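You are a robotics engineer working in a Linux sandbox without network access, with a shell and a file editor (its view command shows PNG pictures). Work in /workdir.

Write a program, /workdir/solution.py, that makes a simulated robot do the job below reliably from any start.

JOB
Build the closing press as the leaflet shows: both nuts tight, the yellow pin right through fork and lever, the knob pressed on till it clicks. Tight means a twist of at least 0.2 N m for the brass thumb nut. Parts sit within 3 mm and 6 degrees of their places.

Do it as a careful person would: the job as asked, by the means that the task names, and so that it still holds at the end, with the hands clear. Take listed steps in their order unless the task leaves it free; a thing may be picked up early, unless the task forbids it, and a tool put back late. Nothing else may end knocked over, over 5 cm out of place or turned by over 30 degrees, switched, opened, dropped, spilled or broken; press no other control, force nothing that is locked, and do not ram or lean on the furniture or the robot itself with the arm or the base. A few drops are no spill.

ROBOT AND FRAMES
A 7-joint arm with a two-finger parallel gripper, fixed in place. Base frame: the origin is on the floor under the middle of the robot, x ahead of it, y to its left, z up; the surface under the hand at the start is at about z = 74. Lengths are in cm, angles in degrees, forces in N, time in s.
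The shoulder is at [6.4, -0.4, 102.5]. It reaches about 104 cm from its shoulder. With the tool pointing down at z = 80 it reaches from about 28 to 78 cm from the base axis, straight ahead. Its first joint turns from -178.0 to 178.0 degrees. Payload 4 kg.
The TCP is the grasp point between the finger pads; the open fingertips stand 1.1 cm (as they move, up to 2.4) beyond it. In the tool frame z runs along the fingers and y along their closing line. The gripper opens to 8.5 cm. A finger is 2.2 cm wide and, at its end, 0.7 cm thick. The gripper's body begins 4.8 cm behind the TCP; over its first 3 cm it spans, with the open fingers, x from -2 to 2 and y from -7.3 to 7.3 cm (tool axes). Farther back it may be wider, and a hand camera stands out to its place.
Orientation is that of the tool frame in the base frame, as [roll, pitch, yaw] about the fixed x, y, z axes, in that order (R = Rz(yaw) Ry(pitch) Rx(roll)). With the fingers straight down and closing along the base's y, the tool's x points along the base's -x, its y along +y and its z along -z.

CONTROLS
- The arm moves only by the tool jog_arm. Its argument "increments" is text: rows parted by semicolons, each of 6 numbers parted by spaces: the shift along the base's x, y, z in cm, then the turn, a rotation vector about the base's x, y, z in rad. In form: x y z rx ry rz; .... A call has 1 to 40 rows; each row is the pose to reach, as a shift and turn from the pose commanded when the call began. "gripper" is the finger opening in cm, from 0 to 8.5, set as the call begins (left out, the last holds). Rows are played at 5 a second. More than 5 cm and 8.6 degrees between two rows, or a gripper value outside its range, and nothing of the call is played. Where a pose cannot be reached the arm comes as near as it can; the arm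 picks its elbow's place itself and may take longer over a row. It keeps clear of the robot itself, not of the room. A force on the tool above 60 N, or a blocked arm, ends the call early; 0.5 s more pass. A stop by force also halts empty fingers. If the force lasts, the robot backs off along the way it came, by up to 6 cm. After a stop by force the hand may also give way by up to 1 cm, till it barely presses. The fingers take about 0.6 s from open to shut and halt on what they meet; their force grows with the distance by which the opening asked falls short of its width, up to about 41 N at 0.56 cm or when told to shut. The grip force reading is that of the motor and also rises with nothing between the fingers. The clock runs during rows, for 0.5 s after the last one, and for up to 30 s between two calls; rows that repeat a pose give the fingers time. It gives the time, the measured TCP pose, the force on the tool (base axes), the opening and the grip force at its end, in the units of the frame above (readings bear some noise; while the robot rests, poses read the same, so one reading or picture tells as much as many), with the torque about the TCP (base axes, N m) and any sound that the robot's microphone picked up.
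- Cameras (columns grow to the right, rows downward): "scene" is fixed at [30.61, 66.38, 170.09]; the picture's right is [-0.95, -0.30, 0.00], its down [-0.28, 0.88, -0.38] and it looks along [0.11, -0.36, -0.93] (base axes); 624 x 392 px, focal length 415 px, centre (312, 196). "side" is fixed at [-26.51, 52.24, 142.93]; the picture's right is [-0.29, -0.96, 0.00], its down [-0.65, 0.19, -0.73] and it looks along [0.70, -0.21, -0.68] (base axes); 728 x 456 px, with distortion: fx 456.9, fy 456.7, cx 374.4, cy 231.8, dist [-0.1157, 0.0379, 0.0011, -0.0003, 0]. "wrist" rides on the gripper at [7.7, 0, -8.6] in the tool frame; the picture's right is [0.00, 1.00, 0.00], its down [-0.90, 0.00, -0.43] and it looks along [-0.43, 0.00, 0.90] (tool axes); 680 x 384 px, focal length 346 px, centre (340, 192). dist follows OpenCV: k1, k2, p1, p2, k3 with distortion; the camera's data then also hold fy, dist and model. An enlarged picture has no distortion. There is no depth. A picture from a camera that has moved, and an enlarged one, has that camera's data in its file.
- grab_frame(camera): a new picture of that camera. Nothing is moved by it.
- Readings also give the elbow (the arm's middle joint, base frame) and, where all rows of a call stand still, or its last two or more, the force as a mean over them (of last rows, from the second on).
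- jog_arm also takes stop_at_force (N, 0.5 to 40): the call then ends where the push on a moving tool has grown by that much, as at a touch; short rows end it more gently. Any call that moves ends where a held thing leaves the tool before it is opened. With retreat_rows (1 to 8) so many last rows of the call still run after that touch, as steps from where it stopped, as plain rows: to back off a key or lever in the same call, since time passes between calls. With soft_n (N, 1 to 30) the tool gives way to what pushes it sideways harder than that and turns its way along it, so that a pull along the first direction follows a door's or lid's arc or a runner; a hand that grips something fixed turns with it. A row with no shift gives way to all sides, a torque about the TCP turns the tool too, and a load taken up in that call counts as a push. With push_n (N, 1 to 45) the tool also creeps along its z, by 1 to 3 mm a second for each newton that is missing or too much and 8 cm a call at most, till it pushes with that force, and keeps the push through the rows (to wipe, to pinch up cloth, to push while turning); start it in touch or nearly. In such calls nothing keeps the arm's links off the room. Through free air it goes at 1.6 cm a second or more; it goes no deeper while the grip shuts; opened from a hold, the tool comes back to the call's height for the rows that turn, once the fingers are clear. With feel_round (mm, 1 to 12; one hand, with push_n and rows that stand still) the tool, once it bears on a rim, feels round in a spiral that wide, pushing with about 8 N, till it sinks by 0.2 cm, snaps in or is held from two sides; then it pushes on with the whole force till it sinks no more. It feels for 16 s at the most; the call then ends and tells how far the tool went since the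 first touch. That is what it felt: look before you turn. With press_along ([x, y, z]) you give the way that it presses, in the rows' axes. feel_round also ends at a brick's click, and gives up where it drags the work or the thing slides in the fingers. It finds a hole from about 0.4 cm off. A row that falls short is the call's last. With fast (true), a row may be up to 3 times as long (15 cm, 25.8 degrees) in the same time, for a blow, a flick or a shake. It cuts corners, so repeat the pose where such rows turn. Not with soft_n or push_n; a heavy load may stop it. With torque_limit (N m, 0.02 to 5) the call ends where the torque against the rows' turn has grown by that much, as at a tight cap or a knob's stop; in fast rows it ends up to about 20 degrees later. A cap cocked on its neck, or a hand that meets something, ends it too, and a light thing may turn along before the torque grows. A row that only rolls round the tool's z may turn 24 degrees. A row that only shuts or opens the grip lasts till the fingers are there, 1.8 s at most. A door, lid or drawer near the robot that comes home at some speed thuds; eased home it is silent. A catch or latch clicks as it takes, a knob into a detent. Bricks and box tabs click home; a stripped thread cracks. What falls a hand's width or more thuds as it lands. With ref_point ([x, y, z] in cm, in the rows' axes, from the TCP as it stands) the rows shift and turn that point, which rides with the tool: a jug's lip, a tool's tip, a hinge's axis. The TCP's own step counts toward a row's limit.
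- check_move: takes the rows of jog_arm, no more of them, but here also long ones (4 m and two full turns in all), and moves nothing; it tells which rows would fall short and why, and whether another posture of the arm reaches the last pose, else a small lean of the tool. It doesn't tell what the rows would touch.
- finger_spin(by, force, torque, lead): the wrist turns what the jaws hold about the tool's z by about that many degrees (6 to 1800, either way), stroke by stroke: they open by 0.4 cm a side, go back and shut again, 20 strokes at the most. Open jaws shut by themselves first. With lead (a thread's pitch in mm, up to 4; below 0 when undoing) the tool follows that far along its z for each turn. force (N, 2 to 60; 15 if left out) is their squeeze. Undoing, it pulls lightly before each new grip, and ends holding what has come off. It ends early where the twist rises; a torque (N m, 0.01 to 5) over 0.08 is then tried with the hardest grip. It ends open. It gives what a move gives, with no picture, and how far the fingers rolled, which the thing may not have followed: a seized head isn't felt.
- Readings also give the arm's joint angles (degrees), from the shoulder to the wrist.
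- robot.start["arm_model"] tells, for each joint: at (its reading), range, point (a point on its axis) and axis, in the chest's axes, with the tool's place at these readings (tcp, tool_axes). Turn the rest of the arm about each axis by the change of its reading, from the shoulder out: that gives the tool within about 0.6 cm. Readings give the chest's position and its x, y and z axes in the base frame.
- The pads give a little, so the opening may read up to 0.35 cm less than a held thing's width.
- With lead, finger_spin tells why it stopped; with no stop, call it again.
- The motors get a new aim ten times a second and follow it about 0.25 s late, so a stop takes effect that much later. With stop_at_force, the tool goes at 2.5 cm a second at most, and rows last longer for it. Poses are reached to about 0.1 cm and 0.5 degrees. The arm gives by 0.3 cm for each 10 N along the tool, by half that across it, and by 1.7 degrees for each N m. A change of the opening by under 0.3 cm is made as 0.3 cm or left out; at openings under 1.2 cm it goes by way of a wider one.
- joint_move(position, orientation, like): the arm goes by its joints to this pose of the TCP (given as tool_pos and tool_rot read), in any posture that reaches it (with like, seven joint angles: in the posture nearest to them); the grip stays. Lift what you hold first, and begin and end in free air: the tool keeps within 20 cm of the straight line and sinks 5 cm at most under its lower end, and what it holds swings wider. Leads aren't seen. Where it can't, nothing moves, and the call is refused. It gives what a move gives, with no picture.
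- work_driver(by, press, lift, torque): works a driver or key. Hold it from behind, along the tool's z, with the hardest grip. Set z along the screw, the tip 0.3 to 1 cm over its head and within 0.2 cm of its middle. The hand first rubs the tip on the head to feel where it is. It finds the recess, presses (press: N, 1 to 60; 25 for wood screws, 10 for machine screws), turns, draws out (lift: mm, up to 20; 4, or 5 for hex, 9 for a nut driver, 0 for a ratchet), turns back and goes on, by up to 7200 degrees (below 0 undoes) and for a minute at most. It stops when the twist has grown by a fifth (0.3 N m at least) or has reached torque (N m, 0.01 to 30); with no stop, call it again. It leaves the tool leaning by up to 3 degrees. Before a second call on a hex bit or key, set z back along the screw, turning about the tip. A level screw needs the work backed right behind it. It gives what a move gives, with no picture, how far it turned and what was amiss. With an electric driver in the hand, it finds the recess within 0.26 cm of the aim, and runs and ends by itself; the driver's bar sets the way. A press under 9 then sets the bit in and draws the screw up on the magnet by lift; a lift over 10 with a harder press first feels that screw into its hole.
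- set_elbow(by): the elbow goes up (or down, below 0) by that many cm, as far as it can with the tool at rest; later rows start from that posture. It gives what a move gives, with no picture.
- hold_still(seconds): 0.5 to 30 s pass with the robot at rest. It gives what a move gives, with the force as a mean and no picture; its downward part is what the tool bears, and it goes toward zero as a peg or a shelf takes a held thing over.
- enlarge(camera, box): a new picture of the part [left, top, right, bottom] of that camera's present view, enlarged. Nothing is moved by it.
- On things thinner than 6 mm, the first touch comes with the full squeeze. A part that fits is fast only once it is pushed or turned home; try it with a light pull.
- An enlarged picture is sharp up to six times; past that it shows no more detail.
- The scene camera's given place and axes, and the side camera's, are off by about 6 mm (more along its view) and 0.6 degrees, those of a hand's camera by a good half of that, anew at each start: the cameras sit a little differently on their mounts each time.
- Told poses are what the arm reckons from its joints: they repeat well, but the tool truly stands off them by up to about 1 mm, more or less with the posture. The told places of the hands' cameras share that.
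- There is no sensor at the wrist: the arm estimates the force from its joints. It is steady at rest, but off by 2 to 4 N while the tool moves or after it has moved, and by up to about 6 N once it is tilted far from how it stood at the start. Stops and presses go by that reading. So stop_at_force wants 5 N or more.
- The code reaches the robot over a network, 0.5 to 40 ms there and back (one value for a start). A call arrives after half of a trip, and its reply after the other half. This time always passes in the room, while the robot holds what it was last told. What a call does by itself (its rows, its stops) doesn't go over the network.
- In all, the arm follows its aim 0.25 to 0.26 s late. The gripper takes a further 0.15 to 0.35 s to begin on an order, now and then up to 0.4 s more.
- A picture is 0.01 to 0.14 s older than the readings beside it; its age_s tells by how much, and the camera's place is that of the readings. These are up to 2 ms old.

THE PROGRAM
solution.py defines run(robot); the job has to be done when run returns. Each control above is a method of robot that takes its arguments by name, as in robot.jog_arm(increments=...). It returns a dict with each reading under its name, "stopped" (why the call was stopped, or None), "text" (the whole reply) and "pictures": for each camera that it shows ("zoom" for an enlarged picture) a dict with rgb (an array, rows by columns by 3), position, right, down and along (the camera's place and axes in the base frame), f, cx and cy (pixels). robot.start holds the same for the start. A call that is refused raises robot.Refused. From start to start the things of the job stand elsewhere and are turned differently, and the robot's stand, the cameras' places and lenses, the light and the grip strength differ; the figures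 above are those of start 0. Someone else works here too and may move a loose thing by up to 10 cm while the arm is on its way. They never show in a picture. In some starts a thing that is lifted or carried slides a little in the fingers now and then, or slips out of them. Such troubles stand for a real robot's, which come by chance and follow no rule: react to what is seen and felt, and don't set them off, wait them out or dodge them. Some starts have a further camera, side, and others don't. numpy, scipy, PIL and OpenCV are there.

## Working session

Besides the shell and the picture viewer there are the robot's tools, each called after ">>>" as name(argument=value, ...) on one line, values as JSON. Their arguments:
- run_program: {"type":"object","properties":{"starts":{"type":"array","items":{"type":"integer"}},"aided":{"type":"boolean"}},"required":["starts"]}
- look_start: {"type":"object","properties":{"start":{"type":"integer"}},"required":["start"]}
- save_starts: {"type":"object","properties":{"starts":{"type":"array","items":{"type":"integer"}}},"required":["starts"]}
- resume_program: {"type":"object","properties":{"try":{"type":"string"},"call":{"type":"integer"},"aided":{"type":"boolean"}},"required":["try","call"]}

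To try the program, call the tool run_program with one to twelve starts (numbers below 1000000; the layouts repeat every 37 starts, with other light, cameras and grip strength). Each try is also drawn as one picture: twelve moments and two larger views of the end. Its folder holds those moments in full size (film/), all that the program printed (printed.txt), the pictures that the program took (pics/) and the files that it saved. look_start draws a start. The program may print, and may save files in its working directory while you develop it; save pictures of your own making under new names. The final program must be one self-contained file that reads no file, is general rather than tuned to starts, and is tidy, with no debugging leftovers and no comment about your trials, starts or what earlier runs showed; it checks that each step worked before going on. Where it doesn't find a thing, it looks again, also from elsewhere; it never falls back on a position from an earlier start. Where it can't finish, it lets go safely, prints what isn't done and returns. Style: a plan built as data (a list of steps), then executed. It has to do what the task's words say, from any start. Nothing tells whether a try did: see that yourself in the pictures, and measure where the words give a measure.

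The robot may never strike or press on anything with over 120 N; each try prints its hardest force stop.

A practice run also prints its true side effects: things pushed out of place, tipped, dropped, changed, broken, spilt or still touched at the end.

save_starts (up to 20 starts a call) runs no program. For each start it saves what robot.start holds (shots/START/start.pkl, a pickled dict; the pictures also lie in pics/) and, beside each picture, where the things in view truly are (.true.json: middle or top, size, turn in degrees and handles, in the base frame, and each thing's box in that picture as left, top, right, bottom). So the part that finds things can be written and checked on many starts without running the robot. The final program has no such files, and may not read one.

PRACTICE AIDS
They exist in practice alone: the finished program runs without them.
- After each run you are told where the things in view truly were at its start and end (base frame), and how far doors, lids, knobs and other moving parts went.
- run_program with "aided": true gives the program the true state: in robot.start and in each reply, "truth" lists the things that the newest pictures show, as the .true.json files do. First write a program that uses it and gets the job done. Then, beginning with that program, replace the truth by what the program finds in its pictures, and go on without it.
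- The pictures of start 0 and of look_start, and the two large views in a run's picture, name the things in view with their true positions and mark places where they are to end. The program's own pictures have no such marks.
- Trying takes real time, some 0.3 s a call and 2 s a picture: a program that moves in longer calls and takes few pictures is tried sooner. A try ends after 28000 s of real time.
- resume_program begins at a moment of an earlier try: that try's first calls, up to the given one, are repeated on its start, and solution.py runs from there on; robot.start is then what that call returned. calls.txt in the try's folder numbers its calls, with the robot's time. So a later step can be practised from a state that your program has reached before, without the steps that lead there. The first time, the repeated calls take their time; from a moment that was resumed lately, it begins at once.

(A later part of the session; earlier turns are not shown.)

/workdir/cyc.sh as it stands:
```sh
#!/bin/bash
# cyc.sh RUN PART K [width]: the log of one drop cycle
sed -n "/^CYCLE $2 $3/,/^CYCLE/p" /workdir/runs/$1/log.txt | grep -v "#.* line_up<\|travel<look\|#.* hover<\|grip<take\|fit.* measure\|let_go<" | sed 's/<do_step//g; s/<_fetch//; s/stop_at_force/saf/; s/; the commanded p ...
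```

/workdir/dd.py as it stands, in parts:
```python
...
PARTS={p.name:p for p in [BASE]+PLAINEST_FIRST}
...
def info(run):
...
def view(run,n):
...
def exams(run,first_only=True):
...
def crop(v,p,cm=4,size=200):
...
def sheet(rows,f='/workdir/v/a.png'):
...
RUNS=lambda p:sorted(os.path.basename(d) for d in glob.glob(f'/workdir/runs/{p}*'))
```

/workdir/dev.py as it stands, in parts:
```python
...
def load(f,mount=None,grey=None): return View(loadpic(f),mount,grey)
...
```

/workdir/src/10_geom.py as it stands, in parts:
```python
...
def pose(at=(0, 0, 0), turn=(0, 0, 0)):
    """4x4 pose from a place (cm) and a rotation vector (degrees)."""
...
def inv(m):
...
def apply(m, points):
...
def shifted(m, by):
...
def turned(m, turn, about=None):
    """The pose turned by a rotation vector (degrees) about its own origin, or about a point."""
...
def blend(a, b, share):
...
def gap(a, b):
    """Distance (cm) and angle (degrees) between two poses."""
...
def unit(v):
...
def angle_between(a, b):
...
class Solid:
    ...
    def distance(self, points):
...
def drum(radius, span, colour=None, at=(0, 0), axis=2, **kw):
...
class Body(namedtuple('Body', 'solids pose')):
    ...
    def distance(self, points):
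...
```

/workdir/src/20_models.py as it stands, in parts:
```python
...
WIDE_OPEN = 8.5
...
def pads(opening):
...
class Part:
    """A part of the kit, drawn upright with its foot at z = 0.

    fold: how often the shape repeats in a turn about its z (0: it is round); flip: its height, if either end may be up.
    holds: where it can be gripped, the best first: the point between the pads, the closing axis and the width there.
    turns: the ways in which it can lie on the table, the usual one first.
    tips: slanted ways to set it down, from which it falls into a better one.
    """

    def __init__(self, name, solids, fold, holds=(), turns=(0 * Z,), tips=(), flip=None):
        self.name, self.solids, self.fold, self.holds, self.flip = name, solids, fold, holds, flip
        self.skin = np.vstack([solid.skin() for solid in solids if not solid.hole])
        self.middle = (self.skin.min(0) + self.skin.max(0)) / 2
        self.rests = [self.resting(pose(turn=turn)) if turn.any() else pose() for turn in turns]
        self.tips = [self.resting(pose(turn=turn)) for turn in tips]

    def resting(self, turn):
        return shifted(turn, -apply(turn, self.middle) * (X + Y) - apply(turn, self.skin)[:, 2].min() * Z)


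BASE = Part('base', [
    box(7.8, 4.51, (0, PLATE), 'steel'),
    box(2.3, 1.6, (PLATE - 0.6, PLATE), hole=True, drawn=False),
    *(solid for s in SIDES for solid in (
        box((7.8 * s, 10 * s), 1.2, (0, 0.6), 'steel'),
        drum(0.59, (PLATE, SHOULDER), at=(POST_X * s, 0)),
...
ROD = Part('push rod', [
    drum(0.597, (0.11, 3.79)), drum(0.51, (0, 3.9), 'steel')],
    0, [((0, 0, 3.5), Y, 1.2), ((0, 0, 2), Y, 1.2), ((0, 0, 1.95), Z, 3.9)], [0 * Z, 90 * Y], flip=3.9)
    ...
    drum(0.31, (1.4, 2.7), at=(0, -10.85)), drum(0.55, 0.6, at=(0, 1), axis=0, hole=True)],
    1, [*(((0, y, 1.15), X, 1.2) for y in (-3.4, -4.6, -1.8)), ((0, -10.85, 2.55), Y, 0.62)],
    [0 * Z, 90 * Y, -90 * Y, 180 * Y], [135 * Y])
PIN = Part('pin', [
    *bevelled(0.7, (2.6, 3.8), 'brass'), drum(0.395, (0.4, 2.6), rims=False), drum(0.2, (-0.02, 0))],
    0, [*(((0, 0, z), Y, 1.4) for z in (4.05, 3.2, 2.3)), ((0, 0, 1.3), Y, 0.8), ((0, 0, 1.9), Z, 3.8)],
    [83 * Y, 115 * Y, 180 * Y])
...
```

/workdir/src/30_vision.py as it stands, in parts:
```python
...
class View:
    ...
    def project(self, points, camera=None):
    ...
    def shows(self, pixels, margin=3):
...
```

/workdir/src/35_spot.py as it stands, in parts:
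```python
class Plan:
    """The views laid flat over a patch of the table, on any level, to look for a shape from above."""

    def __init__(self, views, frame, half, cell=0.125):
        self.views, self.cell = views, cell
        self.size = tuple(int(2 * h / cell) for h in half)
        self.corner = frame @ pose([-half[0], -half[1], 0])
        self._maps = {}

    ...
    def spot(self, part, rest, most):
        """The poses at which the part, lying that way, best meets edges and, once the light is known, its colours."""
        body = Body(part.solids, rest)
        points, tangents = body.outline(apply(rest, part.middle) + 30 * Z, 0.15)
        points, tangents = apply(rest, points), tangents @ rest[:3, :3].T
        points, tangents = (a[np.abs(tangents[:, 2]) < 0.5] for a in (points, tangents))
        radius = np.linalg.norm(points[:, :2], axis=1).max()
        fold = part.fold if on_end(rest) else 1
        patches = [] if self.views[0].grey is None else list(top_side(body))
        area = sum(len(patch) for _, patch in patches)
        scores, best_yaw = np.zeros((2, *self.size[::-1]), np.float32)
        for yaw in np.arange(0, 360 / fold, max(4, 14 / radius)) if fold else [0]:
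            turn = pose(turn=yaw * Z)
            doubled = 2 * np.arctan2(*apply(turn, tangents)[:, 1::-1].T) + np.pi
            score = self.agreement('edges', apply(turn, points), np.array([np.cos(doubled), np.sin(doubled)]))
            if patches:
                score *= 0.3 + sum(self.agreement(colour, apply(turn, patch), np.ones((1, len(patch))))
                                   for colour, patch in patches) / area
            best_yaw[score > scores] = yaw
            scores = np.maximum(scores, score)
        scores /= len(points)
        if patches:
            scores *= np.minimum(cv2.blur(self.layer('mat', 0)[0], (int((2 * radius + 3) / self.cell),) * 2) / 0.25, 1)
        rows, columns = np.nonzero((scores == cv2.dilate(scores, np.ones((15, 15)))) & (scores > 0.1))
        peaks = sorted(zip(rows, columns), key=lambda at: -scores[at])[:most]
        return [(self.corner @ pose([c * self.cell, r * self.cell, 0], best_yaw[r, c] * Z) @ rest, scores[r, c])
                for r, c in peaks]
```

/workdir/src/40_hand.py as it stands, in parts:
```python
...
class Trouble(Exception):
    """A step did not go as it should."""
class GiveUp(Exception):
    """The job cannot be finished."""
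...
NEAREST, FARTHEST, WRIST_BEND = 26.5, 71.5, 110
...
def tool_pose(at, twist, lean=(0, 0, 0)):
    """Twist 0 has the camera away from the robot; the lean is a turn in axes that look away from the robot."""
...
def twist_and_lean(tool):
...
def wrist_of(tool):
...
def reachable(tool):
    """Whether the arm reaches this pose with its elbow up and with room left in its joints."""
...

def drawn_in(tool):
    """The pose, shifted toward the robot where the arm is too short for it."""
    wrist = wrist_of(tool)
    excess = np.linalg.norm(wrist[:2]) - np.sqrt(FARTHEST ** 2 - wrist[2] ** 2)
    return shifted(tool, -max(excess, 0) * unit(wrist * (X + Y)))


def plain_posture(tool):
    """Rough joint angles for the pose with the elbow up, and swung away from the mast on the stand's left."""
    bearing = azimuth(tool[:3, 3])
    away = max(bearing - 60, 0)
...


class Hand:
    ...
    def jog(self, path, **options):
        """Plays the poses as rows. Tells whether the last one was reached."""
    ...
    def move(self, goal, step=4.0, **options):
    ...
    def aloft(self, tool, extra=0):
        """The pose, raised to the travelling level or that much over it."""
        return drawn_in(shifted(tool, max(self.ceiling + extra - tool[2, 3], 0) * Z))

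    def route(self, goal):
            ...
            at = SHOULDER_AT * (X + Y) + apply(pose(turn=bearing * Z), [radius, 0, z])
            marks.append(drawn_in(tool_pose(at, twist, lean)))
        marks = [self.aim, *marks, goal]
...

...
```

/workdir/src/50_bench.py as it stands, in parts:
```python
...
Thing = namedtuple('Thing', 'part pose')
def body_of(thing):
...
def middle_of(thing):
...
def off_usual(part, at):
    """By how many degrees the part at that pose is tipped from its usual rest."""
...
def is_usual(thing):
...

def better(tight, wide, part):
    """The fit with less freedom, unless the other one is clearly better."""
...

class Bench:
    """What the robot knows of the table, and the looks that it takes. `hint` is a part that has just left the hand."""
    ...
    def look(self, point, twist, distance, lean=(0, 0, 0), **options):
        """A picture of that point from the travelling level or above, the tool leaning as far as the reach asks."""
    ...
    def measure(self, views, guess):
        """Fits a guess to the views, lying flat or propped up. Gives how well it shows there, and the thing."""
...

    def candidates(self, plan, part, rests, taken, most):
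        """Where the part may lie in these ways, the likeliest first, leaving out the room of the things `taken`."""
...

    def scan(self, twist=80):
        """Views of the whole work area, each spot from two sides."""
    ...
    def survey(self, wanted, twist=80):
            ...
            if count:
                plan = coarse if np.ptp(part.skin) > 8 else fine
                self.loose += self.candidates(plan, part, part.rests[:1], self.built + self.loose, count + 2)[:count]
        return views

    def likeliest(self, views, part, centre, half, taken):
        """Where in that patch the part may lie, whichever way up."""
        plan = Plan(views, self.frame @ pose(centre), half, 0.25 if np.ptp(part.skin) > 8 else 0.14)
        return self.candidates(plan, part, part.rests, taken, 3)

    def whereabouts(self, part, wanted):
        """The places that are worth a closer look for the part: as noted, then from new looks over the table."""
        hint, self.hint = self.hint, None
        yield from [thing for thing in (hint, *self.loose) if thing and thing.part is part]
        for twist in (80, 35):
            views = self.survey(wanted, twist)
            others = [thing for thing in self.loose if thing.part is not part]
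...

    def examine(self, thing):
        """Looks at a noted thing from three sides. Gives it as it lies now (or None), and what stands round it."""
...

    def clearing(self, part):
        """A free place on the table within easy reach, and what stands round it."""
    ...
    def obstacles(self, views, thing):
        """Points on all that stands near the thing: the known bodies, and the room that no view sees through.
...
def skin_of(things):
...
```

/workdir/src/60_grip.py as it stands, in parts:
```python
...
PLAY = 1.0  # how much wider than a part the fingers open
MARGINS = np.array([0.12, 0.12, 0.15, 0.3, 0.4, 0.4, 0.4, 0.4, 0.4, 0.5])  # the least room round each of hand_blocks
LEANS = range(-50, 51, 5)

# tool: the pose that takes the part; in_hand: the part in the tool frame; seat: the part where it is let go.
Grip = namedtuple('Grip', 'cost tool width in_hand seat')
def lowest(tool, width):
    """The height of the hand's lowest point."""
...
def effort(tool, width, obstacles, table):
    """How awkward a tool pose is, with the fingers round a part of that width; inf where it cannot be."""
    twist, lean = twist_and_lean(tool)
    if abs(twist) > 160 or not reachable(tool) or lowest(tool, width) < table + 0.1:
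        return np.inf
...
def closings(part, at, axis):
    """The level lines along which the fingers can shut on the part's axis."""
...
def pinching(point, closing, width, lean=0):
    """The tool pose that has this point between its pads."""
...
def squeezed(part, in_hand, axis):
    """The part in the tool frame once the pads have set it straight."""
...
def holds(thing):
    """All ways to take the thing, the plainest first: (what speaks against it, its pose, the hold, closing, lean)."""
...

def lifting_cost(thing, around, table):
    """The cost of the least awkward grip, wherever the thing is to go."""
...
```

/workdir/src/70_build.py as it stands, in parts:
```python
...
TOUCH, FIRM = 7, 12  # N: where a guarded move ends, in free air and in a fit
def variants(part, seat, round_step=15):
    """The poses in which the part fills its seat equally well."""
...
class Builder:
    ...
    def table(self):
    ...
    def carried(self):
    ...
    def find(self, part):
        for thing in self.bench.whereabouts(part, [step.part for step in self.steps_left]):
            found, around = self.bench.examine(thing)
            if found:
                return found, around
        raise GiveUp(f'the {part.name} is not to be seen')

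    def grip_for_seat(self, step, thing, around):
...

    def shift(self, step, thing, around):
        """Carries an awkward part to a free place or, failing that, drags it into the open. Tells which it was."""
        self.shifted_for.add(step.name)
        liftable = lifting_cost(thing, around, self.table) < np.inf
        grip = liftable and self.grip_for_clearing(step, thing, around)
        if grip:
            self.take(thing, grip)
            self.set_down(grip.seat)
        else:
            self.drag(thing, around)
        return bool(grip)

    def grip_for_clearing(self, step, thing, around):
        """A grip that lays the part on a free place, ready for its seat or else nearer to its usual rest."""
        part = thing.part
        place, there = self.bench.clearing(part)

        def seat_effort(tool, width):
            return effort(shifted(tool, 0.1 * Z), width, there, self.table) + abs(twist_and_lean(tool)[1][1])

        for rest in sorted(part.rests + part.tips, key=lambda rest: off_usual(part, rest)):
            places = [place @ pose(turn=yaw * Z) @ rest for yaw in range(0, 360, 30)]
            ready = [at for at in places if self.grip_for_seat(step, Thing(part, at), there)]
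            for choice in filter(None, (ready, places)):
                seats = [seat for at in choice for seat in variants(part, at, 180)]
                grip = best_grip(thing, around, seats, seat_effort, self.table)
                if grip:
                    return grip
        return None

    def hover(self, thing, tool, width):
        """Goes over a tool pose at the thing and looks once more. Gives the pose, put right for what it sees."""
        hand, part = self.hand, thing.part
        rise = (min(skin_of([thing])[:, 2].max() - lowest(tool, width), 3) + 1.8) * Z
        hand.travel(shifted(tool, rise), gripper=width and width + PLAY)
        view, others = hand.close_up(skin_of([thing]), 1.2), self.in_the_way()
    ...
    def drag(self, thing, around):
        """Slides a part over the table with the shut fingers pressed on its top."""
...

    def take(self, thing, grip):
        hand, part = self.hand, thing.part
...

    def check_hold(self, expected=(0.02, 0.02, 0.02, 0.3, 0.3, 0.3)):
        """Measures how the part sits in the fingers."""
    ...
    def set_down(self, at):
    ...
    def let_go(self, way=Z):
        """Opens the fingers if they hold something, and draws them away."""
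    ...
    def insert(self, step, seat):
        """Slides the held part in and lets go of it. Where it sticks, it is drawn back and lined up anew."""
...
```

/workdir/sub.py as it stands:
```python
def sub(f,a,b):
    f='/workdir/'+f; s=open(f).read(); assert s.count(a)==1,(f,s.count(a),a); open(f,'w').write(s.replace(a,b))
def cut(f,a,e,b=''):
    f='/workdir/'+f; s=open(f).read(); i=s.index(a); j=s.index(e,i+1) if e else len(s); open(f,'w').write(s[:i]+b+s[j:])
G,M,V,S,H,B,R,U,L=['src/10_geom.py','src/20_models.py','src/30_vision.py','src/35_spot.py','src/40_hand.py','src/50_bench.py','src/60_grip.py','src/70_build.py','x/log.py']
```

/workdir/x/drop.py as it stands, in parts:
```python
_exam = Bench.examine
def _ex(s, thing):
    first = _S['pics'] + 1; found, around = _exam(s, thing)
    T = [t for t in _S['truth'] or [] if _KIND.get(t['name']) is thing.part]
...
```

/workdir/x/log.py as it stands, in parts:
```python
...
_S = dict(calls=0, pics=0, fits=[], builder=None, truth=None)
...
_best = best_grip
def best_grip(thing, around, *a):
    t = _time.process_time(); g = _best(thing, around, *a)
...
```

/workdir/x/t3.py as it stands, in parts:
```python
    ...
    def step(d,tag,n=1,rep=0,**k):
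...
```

View /workdir/v/a.png

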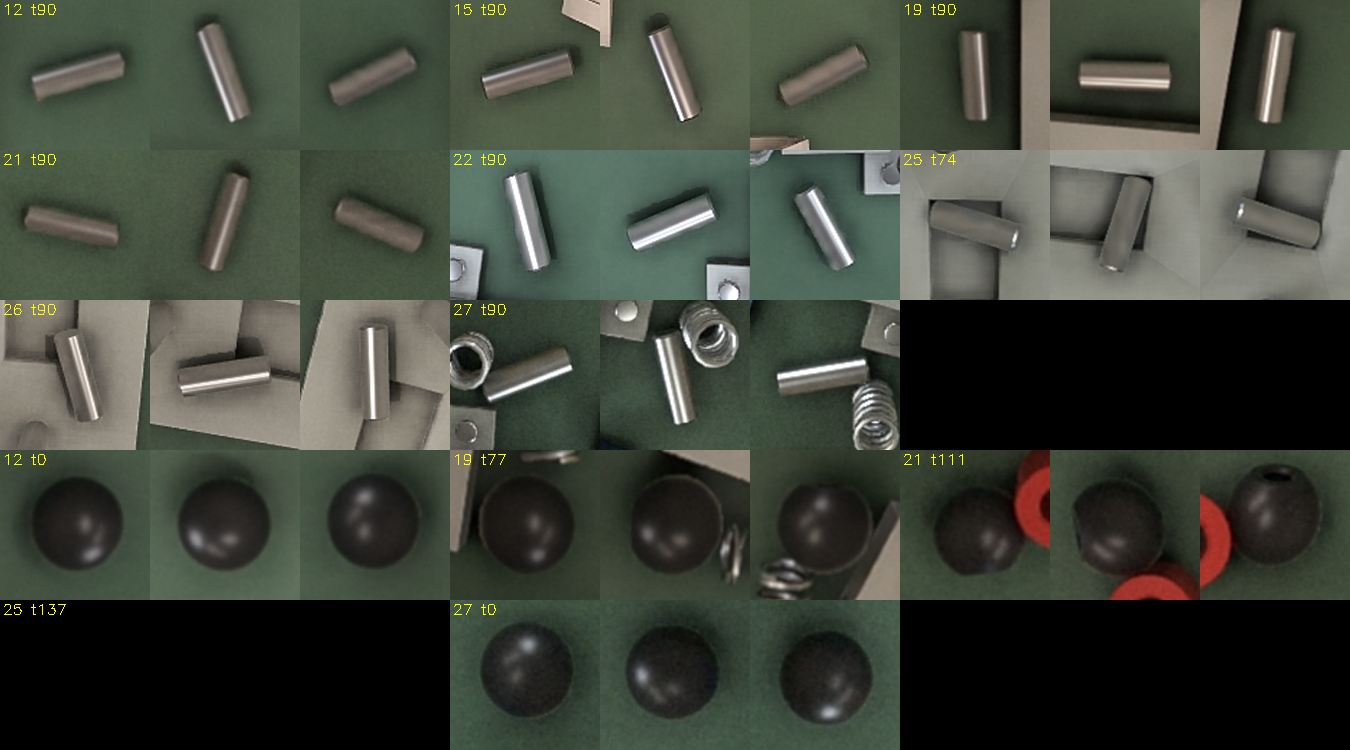

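```bash
cd /workdir && ./cyc.sh 034_start25 pin 1 150 | head -9; ./cyc.sh 034_start27 pin 1 150 | head -8;  ./cyc.sh 034_start25 die 1 150 | grep -v "^ #\|^ fit" | head -24; ./cyc.sh 034_start27 die 1 150 | grep -v "^ #\|^ fit" | head -20; ./cyc.sh 034_start12 "thumb nut" 1 150 | tail -7;  ./cyc.sh 034_start15 punch 1 150 | grep -v "^ #\|^ fit" | head -30
```

```text
CYCLE pin 1 call 868
EXAM pin pics 322 asked [15.6 10.5 0.6] found ([2.6,7.2,0.5],83) truth [([2.6,7.2,0.6],55)]
 no grip fetch pin
 no grip shift pin
DRAG pin None
TROUBLE the fingers have no room at the pin
EXAM pin pics 325 asked [2.6 7.2 0.5] found ([2.6,7.3,0.5],83) truth [([2.6,7.2,0.6],55)]
 no grip fetch pin
 no grip shift pin
CYCLE pin 1 call 997
EXAM pin pics 353 asked [5.6 7. 0.6] found ([10.8,-5.2,0.5],83) truth [([10.8,-5.0,0.6],117)]
 no grip fetch pin
 no grip shift pin
DRAG pin None
TROUBLE the fingers have no room at the pin
EXAM pin pics 356 asked [10.8 -5.2 0.5] found ([10.8,-5.1,0.5],83) truth [([10.8,-5.0,0.6],117)]
 no grip fetch pin
CYCLE die 1 call 62
EXAM die pics 27 asked [19.1 -2.2 1.1] found ([25.9,-6.9,1.0],180) truth [([25.8,-6.9,1.1],180)]
 no grip fetch die
 grip shift die cost 10 pick [-95. 0. 0.] place [-95. -0. 0.] r 49.54 10779 cpu 0.002
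STAGE die [ 0.5 -13.75 0. ]
 no grip shift die
 no grip shift die
 grip shift die cost 132 pick [-5. 3. 35.] place [86. 55. -4.] r 50.312 10779 cpu 0.354
TROUBLE the arm did not get through (out of reach)
EXAM die pics 42 asked [25.9 -6.9 1. ] found ([25.9,-6.9,1.0],180) truth [([25.8,-6.9,1.1],180)]
 no grip fetch die
 grip shift die cost 10 pick [-95. 0. 0.] place [-95. -0. -0.] r 49.553 10719 cpu 0.002
STAGE die [ 0.5 -13.75 0. ]
 no grip shift die
 no grip shift die
 grip shift die cost 132 pick [-5. 3. 35.] place [86. 55. -4.] r 50.324 10719 cpu 0.34
TROUBLE the arm did not get through (out of reach)
EXAM die pics 57 asked [25.9 -6.9 1. ] found ([25.9,-7.0,1.0],180) truth [([25.8,-6.9,1.1],180)]
 no grip fetch die
 grip shift die cost 10 pick [-95. 0. 0.] place [-95. -0. -0.] r 49.536 10719 cpu 0.002
STAGE die [ 0.5 -13.75 0. ]
 no grip shift die
 no grip shift die
 grip shift die cost 132 pick [-5. 3. 35.] place [86. 55. -4.] r 50.307 10719 cpu 0.367
CYCLE die 1 call 59
EXAM die pics 27 asked [ -9.4 -17.4 1.1] found ([-13.6,-10.9,1.8],156) truth [([-13.5,-10.9,1.9],156)]
 no grip fetch die
 no grip shift die
DRAG die [-0. -5. 0.]
EXAM die pics 31 asked [ -8.6 -10.9 1.8] found None truth [([-13.5,-11.0,1.9],156)]
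EXAM die pics 34 asked [ -8.6 -10.9 1.8] found None truth [([-13.5,-11.0,1.9],156)]
EXAM die pics 49 asked [-13.4 -11.2 1.1] found ([-13.5,-11.0,1.7],160) truth [([-13.5,-11.0,1.9],156)]
 no grip fetch die
 grip shift die cost 8 pick [-11. -0. 0.] place [-11. 0. -0.] r 45.023 10324 cpu 0.002
STAGE die [-26.75 -19.5 0. ]
 no grip shift die
 no grip shift die
 no grip shift die
 grip shift die cost 88 pick [-11. 1. 5.] place [-90. -65. -0.] r 45.152 10324 cpu 1.048
EXAM die pics 67 asked [-26.7 -19.5 2.2] found ([-26.8,-19.4,2.1],90) truth [([-26.7,-19.3,2.2],90)]
 no grip fetch die
 grip shift die cost 10 pick [92. 0. -0.] place [92. 0. 0.] r 49.513 9021 cpu 0.002
STAGE die [-16.25 4.75 0. ]
 grip shift die cost 124 pick [-86. 45. 3.] place [-94. -45. 3.] r 49.569 9021 cpu 0.584
 #427 t661 take<fetch {'saf': 7} p[28.27,58.92,76.73] F[0.3,-0.5,2.8] w3.61 
 #429 t663 take<fetch p[28.18,58.97,78.29] F[0.5,0.4,0.3] w2.7 
 fit121 check_hold thumb nut score 0.81 n324 d[-0.08 -0.04 -0. ] r[ 0. -0. -0.] inhand err [ 0.1 0.05 -0.04] at [0.03 0.01 1.99] tilt 0
 fit122 check_hold thumb nut score 0.86 n309 d[-0.09 -0.05 0.02] r[ 0.2 -0.2 -0. ] inhand err [ 0.12 0.06 -0.07] at [0.03 0.01 1.99] tilt 0
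 #431 t665 <module><_run_code<_run_module_as_main p[28.15,58.96,91.95] F[0.2,1.5,0.3] w0.0 stopped in row 4: the held thing left the tool 
TROUBLE the part slipped out of the fingers
CYCLE push rod 0 call 433
CYCLE punch 1 call 240
EXAM punch pics 90 asked [ 0.6 -1.1 1.9] found ([11.8,4.0,0.7],80) truth [([11.9,4.0,0.8],80)]
 no grip fetch punch
 grip shift punch cost 29 pick [100. 0. -0.] place [ -80. -158. -27.] r 55.65 11846 cpu 0.03
STAGE punch [-30.25 -20.25 0. ]
 grip shift punch cost 150 pick [100. -5. -1.] place [-84. -75. -8.] r 55.626 11846 cpu 1.922
TROUBLE the part slipped out of the fingers
EXAM punch pics 107 asked [11.2 3.8 1.9] found ([13.0,-3.4,0.8],80) truth [([13.1,-3.4,0.8],80)]
 no grip fetch punch
 grip shift punch cost 18 pick [-103. 5. -1.] place [-103. 5. -1.] r 48.787 11284 cpu 0.01
STAGE punch [-30.25 -20.25 0. ]
 grip shift punch cost 132 pick [76. -5. 1.] place [-83. -75. -9.] r 48.851 11284 cpu 1.725
TROUBLE the arm did not get through (out of reach)
EXAM punch pics 125 asked [13. -3.3 0.8] found ([13.0,-3.3,0.8],80) truth [([13.1,-3.3,0.8],80)]
 no grip fetch punch
 grip shift punch cost 18 pick [-104. 5. -1.] place [ 75. -160. 42.] r 48.892 11325 cpu 0.01
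STAGE punch [-30.25 -20.25 0. ]
 grip shift punch cost 134 pick [76. -5. 1.] place [-83. -75. -9.] r 48.96 11325 cpu 1.765
TROUBLE the arm did not get through (out of reach)
EXAM punch pics 143 asked [13.1 -3.3 0.8] found ([13.1,-3.2,0.7],80) truth [([13.2,-3.2,0.8],80)]
 no grip fetch punch
 grip shift punch cost 18 pick [-104. 5. -1.] place [ 76. -160. 41.] r 48.96 11341 cpu 0.011
STAGE punch [-30.25 -20.25 0. ]
 grip shift punch cost 137 pick [76. -5. 1.] place [-83. -75. -9.] r 49.026 11341 cpu 1.76
TROUBLE the part slipped out of the fingers
EXAM punch pics 159 asked [13.2 -3.1 1.9] found ([13.2,-4.2,0.8],80) truth [([13.3,-4.2,0.8],80)]
 no grip fetch punch
 grip shift punch cost 17 pick [-108. 0. 0.] place [-108. 0. 0.] r 48.121 11276 cpu 0.005
STAGE punch [-30.25 -20.25 0. ]
 grip shift punch cost 133 pick [72. -9. 3.] place [-83. -70. -8.] r 48.206 11276 cpu 1.666
```

```bash
cd /workdir && ./cyc.sh 034_start15 punch 1 190 | grep -B5 "slipped" | head -14; python3 - <<'E'
from dd import *
rows=[];cells=[]
for run,part in (('034_start25','pin'),('034_start27','pin'),('034_start27','die'),('034_start19','lever'),('034_start21','lever'),('034_start15','ram bar'),('034_start15','thumb nut'),('034_start22','thumb nut'),('034_start19','thumb nut')):
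    e=[e for e in exams(run) if e['part']==part][0]
    t=min(e['truth'],key=lambda t:np.linalg.norm(np.array(t[0])-e['found'][0]))
    p=apply(info(run)['frame'],t[0]); ims=[crop(view(run,e['pic']+k),p,2.5 if 'nut' in part else 8,150 if 'nut' in part else 225) for k in ((0,1,2) if 'nut' in part else (0,2))]
    cv2.putText(ims[0],f"{run[9:]} t{t[1]}",(2,14),0,0.5,(0,255,255)); cells.append(ims)
for i in range(0,len(cells),3): rows.append(sum(cells[i:i+3],[]))
sheet(rows)
E
```

```text
 #275 t438 take<shift<fetch {'saf': 7} p[46.01,38.53,76.59] F[-1.7,-1.0,0.0] w3.0 
 #277 t441 take<shift<fetch p[46.06,38.57,78.12] F[-2.2,0.0,-2.0] w1.96 
 fit62 check_hold punch score 0.74 n395 d[ 0.02 -0.04 0. ] r[0.2 0.2 0.2] inhand err [ 0.06 0.02 -0.05] at [-0.77 -0.02 1.89] tilt 80
 fit63 check_hold punch score 0.88 n392 d[ 0.11 -0.04 -0.11] r[ 1.2 0.7 -0.3] inhand err [-0.03 0.02 0.05] at [-0.77 -0.02 1.89] tilt 80
 #279 t445 travel<set_down<shift<fetch p[45.54,38.91,93.9] F[-2.9,-1.2,0.9] w0.0 stopped in row 5: the held thing left the tool 
TROUBLE the part slipped out of the fingers
--
STAGE punch [-30.25 -20.25 0. ]
 grip shift punch cost 137 pick [76. -5. 1.] place [-83. -75. -9.] r 49.026 11341 cpu 1.76
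 fit82 hover punch score 0.92 n448 d[ 0.06 -0.09 -0. ] r[-0. -0. 0.2] truth-fit [-0.02 0.04 0.07] tilt 80 yaw 27.0
 #418 t686 take<shift<fetch {'saf': 7} p[41.89,33.38,76.62] F[-2.5,-1.5,2.9] w2.96 
 #420 t689 take<shift<fetch p[41.93,33.49,78.32] F[-1.9,-1.3,2.0] w0.28 
TROUBLE the part slipped out of the fingers
```

View /workdir/v/a.png

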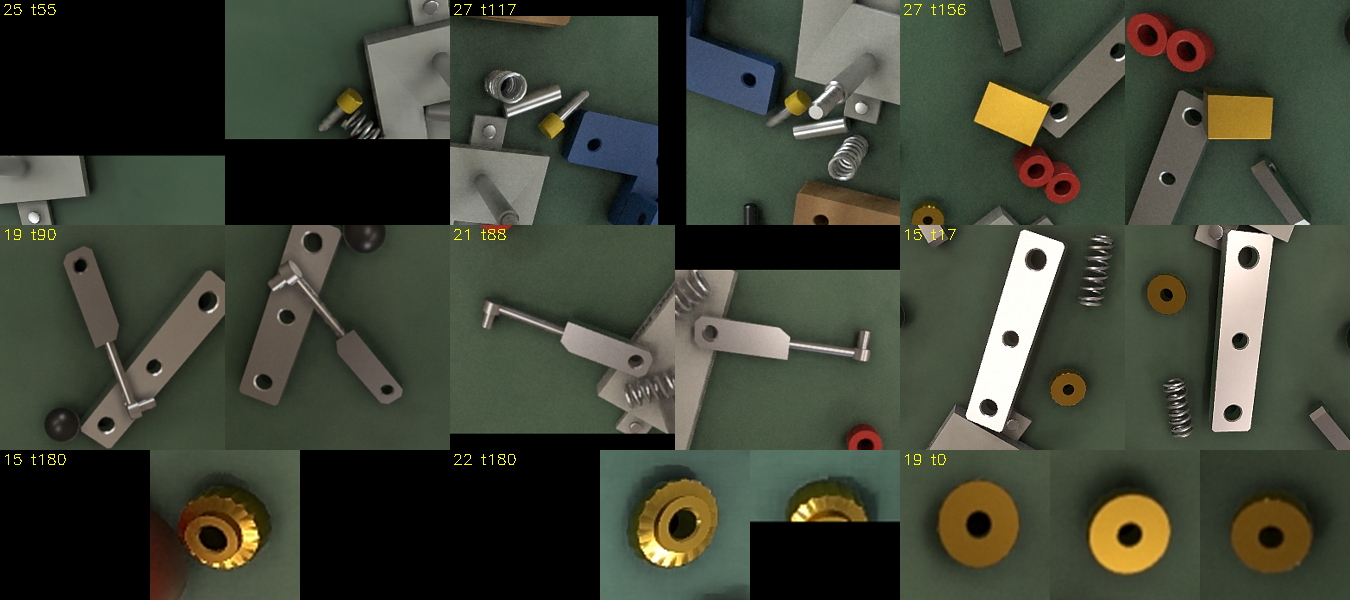

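```bash
cd /workdir && cp -r src /tmp/src_ctx6 && cat > /tmp/e2.py <<'E'
from sub import *
# models
sub(M, "drum(0.597, (0.11, 3.79)), drum", "drum(0.597, (0.11, 3.79), 'steel'), drum")
sub(M, '''    tips: slanted ways to set it down, from which it falls into a better one.
''', '''    tips: slanted ways to set it down, from which it falls into a better one.
    handle: a hold that is too weak to carry it, but serves to roll it upright.
''')
sub(M, '''tips=(), flip=None):
        self.name, self.solids, self.fold, self.holds, self.flip = name, solids, fold, holds, flip
''', '''tips=(), flip=None, handle=None):
        self.name, self.solids, self.fold, self.flip = name, solids, fold, flip
        self.holds, self.handle = holds, handle
''')
sub(M, '''((0, -10.85, 2.55), Y, 0.62)],
    [0 * Z, 90 * Y, -90 * Y, 180 * Y], [135 * Y])''', '''((0, -3.2, 1), Z, 2)],
    [0 * Z, 90 * Y, -90 * Y], handle=((0, -10.85, 2.55), Y, 0.62))''')
# spotting on raised levels
sub(S, '''    def __init__(self, views, frame, half, cell=0.125):
        self.views, self.cell = views, cell
''', '''    def __init__(self, views, frame, half, cell, on_mat=True):
        self.views, self.cell, self.on_mat = views, cell, on_mat
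''')
sub(S, '''        if patches:
            scores *= np.minimum''', '''        if patches and self.on_mat:
            scores *= np.minimum''')
cut(B, '    def candidates(', '    def scan(', '''    def candidates(self, plans, part, rests, taken, most):
        """Where the part may lie in these ways, the likeliest first, leaving out the room of the things `taken`."""
        def is_free(guess, level):
            middle = middle_of(guess)
            column = np.linspace([*middle[:2], level + 0.5], middle + 2 * Z, 5)
            return all(body_of(other).distance(column).min() > 0.3 for other in taken)

        found = []
        for plan, rest in itertools.product(plans, rests):
            guesses = [(Thing(part, at), merit) for at, merit in plan.spot(part, rest, 12) if merit > 0.18]
            for guess, merit in [pair for pair in guesses if is_free(pair[0], plan.corner[2, 3])][:most]:
                score, thing = self.measure(plan.views, guess)
                if score > 0.5 and self.is_borne(thing):
                    found.append((score + 0.3 * merit + 0.08 * is_usual(thing), thing))
        return [thing for _, thing in sorted(found, key=lambda pair: -pair[0])]

    def is_borne(self, thing):
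        """Whether the thing reaches down to the table or to another thing, and not into the table."""
        skin = skin_of([thing])
        height = skin[:, 2].min() - self.frame[2, 3]
        gaps = [body_of(other).distance(skin).min() for other in self.built + self.loose]
        return height > -0.6 and min(height, *gaps) < 0.5

''')
sub(B, "self.candidates(plan, part, part.rests[:1]", "self.candidates([plan], part, part.rests[:1]")
cut(B, '    def likeliest(', '    def whereabouts(', '''    def likeliest(self, views, part, centre, half, taken):
        """Where the part may lie, whichever way up: on that patch of the table, or on top of one of the larger things."""
        cell = 0.25 if is_large(part) else 0.14
        plans = [Plan(views, self.frame @ pose(centre), half, cell)]
        for other in self.built + self.loose:
            if is_large(other.part) and is_usual(other) and other.part is not part:
                main = other.part.solids[0]
                plans.append(Plan(views, other.pose @ pose(main.mid + main.half * Z), main.half + 2, cell, on_mat=False))
        return self.candidates(plans, part, part.rests, taken, 3)

''')
sub(S, "self.size = tuple(int(2 * h / cell) for h in half)", "self.size = tuple(int(2 * h / cell) for h in half[:2])")
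sub(B, "plan = coarse if np.ptp(part.skin) > 8 else fine", "plan = coarse if is_large(part) else fine")
sub(B, '''def better(''', '''def is_large(part):
    return np.ptp(part.skin) > 8


def better(''')
cut(B, '    def examine(', '    def clearing(', '''    def examine(self, thing, unsure):
        """Looks at a noted thing from three sides, and again if it lies elsewhere.

        Gives it as it lies now and what stands round it, or None twice.
        """
        part = thing.part
        for _ in range(3):
            middle, side = middle_of(thing), np.sign(self.hand.reply['joint angles'][6]) or 1
            views = [self.look(middle, side * twist, 33, gripper=WIDE_OPEN) for twist in (95, 0, -95)]
            self.loose = [other for other in self.loose if other.part is not part or gap(other.pose, thing.pose)[0] > 1]
            score, thing = self.identify(views, thing, unsure)
            if score < 0.55:
                return None, None
            if np.linalg.norm(middle_of(thing) - middle) < 6:
                break
        self.loose.insert(0, thing)
        return thing, self.obstacles(views, thing)

    def identify(self, views, thing, unsure):
        """The thing where it is expected or, if that is in doubt, the best match round there; and how well it shows."""
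        score, found = self.measure(views, thing)
        if unsure or score < 0.8:
            taken = self.built + [other for other in self.loose if other.part is thing.part]
            centre = apply(inv(self.frame), middle_of(thing)) * (X + Y)
            for guess in self.likeliest(views, thing.part, centre, (18, 18), taken)[:1]:
                other_score, other = self.measure(views, guess)
                if other_score + 0.08 * is_usual(other) > score + 0.08 * is_usual(found) + 0.02:
                    return other_score, other
        return score, found

''')
sub(B, '''        """The places that are worth a closer look for the part: as noted, then from new looks over the table."""
        hint, self.hint = self.hint, None
        yield from [thing for thing in (hint, *self.loose) if thing and thing.part is part]
''', '''        """The places that are worth a closer look for the part: as noted, then from new looks over the table."""
        yield from [thing for thing in (self.hint, *self.loose) if thing and thing.part is part]
''')
sub(U, '''        for thing in self.bench.whereabouts(part, [step.part for step in self.steps_left]):
            found, around = self.bench.examine(thing)
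            if found:
                return found, around
        raise GiveUp(f'the {part.name} is not to be seen')
''', '''        return self.bench.find(part, [step.part for step in self.steps_left])
''')
sub(B, '''    def examine(''', '''    def find(self, part, wanted):
        """The part as it lies, and points on what stands round it."""
        for thing in self.whereabouts(part, wanted):
            unsure, self.hint = thing is self.hint, None
            found, around = self.examine(thing, unsure)
            if found:
                return found, around
        raise GiveUp(f'the {part.name} is not to be seen')

    def examine(''')
# grips
sub(R, "LEANS = range(-50, 51, 5)\n", "LEANS, MOST_LEAN = range(-50, 51, 5), 56\n")
sub(R, "if abs(twist) > 160 or not reachable(tool)", "if abs(twist) > 160 or np.linalg.norm(lean) > MOST_LEAN or not reachable(tool)")
cut(R, 'def best_grip(', 'def lifting_cost(', '''def taking(thing, hold, closing, lean, table):
    """The tool pose for that hold, raised a little where the hand would meet what the thing lies on."""
    point, _, width = hold
    tool = pinching(apply(thing.pose, point), closing, width, lean)
    floor = max(table, skin_of([thing])[:, 2].min() - 0.1)
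    return shifted(tool, np.clip(floor + 0.16 - lowest(tool, width), 0, 1.3) * Z)


def beside_pads(thing, tool, width):
    """The points of the thing that do not lie between the pads."""
    skin = skin_of([thing])
    return skin[np.abs(apply(inv(tool), skin)[:, 1]) > width / 2 + 0.2]


def best_grip(thing, around, seats, seat_effort, table):
    """The grip that is least awkward at both ends, or None. seat_effort(tool, width) rates the far end."""
    best, far_end = None, {}
    near = around[np.linalg.norm(around - middle_of(thing), axis=1) < 22]
    for against, at, hold, closing, lean in holds(thing):
        if best and against + 16 > best.cost:
            break
        tool, (_, axis, width) = taking(Thing(thing.part, at), hold, closing, lean, table), hold
        in_hand = squeezed(thing.part, inv(tool) @ at, axis)
        key = tuple(np.round(in_hand, 2).flat)
        if key not in far_end:
            far_end[key] = min((seat_effort(seat @ inv(in_hand), width), k) for k, seat in enumerate(seats))
        cost, index = far_end[key]
        if cost < (best.cost if best else np.inf):
            cost += against - abs(lean) + effort(tool, width, np.vstack([near, beside_pads(thing, tool, width)]), table)
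        if cost < (best.cost if best else np.inf):
            best = Grip(cost, tool, width, in_hand, seats[index])
    return best


def best_roll(thing, around, table):
    """The tool poses that roll a thing upright by its handle while it stays on the table, or None."""
    part, at = thing
    if not part.handle or is_usual(thing) or skin_of([thing])[:, 2].max() > table + 2:
        return None
    turn, (_, axis, width) = unit(np.cross(at[:3, 2], Z)) * off_usual(part, at), part.handle
    stages = [turned(at, share * turn, middle_of(thing)) for share in np.linspace(0, 1, 13)]
    stages = [shifted(p, (table + 0.1 - apply(p, part.skin)[:, 2].min()) * Z) for p in stages]
    best, least = None, np.inf
    for closing, lean in itertools.product(closings(part, at, axis), LEANS):
        tool = taking(thing, part.handle, closing, lean, table)
        path = [tool, *(p @ inv(at) @ tool for p in stages[1:])]
        cost = max(effort(p, width, around, table) for p in path[::6])
        if cost < least:
            best, least = path, cost
    return best


''')
# builder
cut(U, '    def shift(', '    def hover(', '''    def shift(self, step, thing, around):
        """Rolls an awkward part upright, carries it to a free place or drags it into the open. True if it was carried."""
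        self.shifted_for.add(step.name)
        path = best_roll(thing, around, self.table)
        grip = not path and lifting_cost(thing, around, self.table) < np.inf and self.grip_for_clearing(step, thing, around)
        if path:
            self.roll(thing, path)
        elif grip:
            self.take(thing, grip)
            self.set_down(grip.seat)
        else:
            self.drag(thing, around)
        return bool(grip)

    def grip_for_clearing(self, step, thing, around):
        """A grip that lays the part on a free place, ready for its seat or else nearer to its usual rest."""
        part = thing.part
        place, there = self.bench.clearing(part)

        def seat_effort(tool, width):
            return effort(shifted(tool, 0.1 * Z), width, there, self.table) + abs(twist_and_lean(tool)[1][1])

        def is_ready(laid):
            return self.grip_for_seat(step, laid, there) or best_roll(laid, there, self.table)

        for rest in sorted(part.rests + part.tips, key=lambda rest: off_usual(part, rest)):
            places = [place @ pose(turn=yaw * Z) @ rest for yaw in range(0, 360, 30)]
            for choice in filter(None, ([at for at in places if is_ready(Thing(part, at))], places)):
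                seats = [seat for at in choice for seat in variants(part, at, 180)]
                grip = best_grip(thing, around, seats, seat_effort, self.table)
                if grip:
                    return grip
        return None

''')
cut(U, '    def take(', '    def check_hold(', '''    def pinch(self, thing, tool, width):
        """Shuts the fingers on the thing. Gives the tool pose, put right for where the thing was last seen."""
        hand, tool = self.hand, self.hover(thing, tool, width)
        if not hand.move(tool, step=0.5, stop_at_force=TOUCH):
            raise Trouble(f'the fingers met something on the way to the {thing.part.name}')
        hand.grip(0)
        if not -0.45 < hand.opening - width < 0.2:
            hand.grip(width + PLAY)
            raise Trouble(f'the fingers missed the {thing.part.name}')
        self.bench.loose = [other for other in self.bench.loose if other is not thing]
        return tool

    def roll(self, thing, path):
        hand, width = self.hand, thing.part.handle[2]
        error = self.pinch(thing, path[0], width) @ inv(path[0])
        self.bench.hint = Thing(thing.part, error @ path[-1] @ inv(path[0]) @ thing.pose)
        hand.jog([error @ p for a, b in zip(path, path[1:]) for p in (blend(a, b, 0.5), b)])
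        hand.grip(width + PLAY)
        self.let_go(-hand.aim[:3, 2])

    def take(self, thing, grip):
        hand, tool = self.hand, self.pinch(thing, grip.tool, grip.width)
        self.held, self.taken_from = Thing(thing.part, grip.in_hand), tool @ grip.in_hand
        hand.holding, hand.sounds = hand.opening, ''
        hand.move(shifted(hand.aim, 1.5 * Z), step=0.8)
        self.check_hold((0.15, 0.04, 0.04, 1.5, 0.8, 1))

''')
# routes
cut(H, 'def drawn_in(', 'def plain_posture(', '''def eased(tool):
    """The pose, shifted toward the robot and straightened as far as the arm needs."""
    twist, lean = twist_and_lean(tool)
    for share in np.linspace(1, 0, 21):
        easier = tool_pose(tool[:3, 3], twist, share * lean)
        wrist = wrist_of(easier)
        excess = np.linalg.norm(wrist[:2]) - np.sqrt(FARTHEST ** 2 - wrist[2] ** 2) + 0.01
        easier = shifted(easier, -max(excess, 0) * unit(wrist * (X + Y)))
        if reachable(easier):
            break
    return easier


''')
sub(H, "return drawn_in(shifted", "return eased(shifted")
sub(H, "marks.append(drawn_in(", "marks.append(eased(")
sub('x/drop.py', "def _ex(s, thing):", "def _ex(s, thing, unsure):")
sub('x/drop.py', "first = _S['pics'] + 1; found, around = _exam(s, thing)", "first = _S['pics'] + 1; state = [[(t.part.name, t.pose) for t in L] for L in (s.built, s.loose, [thing])]; found, around = _exam(s, thing, unsure)\n    _pickle.dump(state, open(f'exam_{first}.pkl', 'wb'))")
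E
python3 /tmp/e2.py && cat > t_id.py <<'E'
"""t_id.py PREFIX [part]: offline identify() on the first exam after each drop, where the part is in two views"""
from dd import *
import time
def bench_for(run,e):
    D=info(run); b=Bench.__new__(Bench); b.frame=D['frame']; b.built=[Thing(BASE,b.frame)]; b.loose=[]; b.hint=None
    f=f"/workdir/runs/{run}/exam_{e['pic']}.pkl"
    if os.path.exists(f):
        bu,lo,th=[[Thing(PARTS[n],p) for n,p in L] for L in pickle.load(open(f,'rb'))]
        b.built=bu; b.loose=[o for o in lo if o.part is not th[0].part or gap(o.pose,th[0].pose)[0]>1]; return b,th[0]
    part=PARTS[e['part']]; return b,Thing(part,b.frame@pose([*e['asked'][:2],0])@part.rests[0])
if __name__=='__main__':
  for run in RUNS(sys.argv[1]):
    for e in exams(run):
        if len(sys.argv)>2 and e['part'] not in sys.argv[2:]: continue
        b,th=bench_for(run,e); V=[view(run,e['pic']+k) for k in range(3)]
        n=[sum(v.shows(v.project(apply(b.frame,t[0])),20) for v in V) for t in e['truth']]
        if max(n)<2: continue
        t0=time.time(); s,f=b.identify(V,th,True); c=apply(inv(b.frame),middle_of(f)); t=min(e['truth'],key=lambda t:np.linalg.norm(c-t[0])); tilt=angle_between(f.pose[:3,2],Z)
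        ok=s>=.55 and np.linalg.norm(c-t[0])<0.45 and (f.part is PIN or min(abs(tilt-t[1]),abs(180-tilt-t[1]) if f.part.flip else 99)<8)
        if not ok or len(sys.argv)>2: print(run[4:],e['part'],'OK' if ok else 'BAD',f'{s:.2f}',c.round(1),round(tilt),e['truth'],n,f'{time.time()-t0:.0f}s',flush=True)
E
python3 t_id.py 034
```

```text
start12 push rod BAD 0.76 [-17.1  -1.6   1.9] 0 [([-0.7, 9.4, 0.6], 90)] [np.int64(3)] 3s
start15 spring BAD 0.59 [-30.8  -1.5   2.2] 0 [([-21.7, -1.5, 0.8], 90), ([2.4, 5.5, 2.2], 0)] [np.int64(3), np.int64(0)] 2s
start15 ram bar BAD 0.80 [-14.9  -3.9   0.7] 0 [([-14.9, -3.8, 1.1], 17)] [np.int64(3)] 3s
start15 push rod BAD 0.86 [2.4 5.2 1.9] 0 [([15.8, 13.4, 0.6], 90)] [np.int64(3)] 2s
start15 knob BAD 0.00 [ -7.3 -10.2   1.1] 0 [([-13.4, -52.0, -68.1], 160)] [np.int64(2)] 0s
start19 push rod BAD 0.78 [2.5 5.3 2.2] 8 [([-2.7, 6.5, 0.6], 90)] [np.int64(3)] 2s
start19 knob BAD 0.86 [-6.6 -6.3  1.1] 0 [([-6.6, -6.3, 1.3], 77)] [np.int64(3)] 0s
start21 punch BAD 0.00 [14.4  0.6  1.9] 0 [([17.2, 0.4, 4.2], 0)] [np.int64(3)] 5s
start21 push rod BAD 0.68 [ 1.2 -3.2  3.5] 0 [([3.6, 10.1, 0.6], 90)] [np.int64(3)] 3s
start21 knob BAD 0.70 [ -1.7 -15.7   1.1] 0 [([-1.5, -15.4, 1.3], 111)] [np.int64(3)] 0s
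start22 spacer BAD 0.56 [-3.3  8.5  1. ] 0 [([-3.2, 8.4, 1.3], 90), ([-27.2, -7.7, 1.1], 0)] [np.int64(3), np.int64(0)] 2s
start22 push rod BAD 0.76 [-5.7 -5.9  2. ] 0 [([-11.3, 2.8, 0.7], 90)] [np.int64(3)] 3s
start22 knob BAD 0.61 [  9.1 -28.7   1.1] 0 [([52.4, -60.0, -72.6], 137)] [np.int64(2)] 0s
start26 spring BAD 0.29 [-10.2  -0.6   2.2] 0 [([-2.3, -7.8, 0.8], 90), ([8.7, -10.7, 2.2], 0)] [np.int64(3), np.int64(0)] 3s
start26 push rod BAD 0.80 [  8.5 -10.6   2. ] 0 [([-2.5, -1.7, 2.2], 90)] [np.int64(3)] 3s
start27 push rod BAD 0.71 [12.3 -0.3  1.9] 0 [([11.6, -2.3, 0.6], 90)] [np.int64(3)] 2s
```

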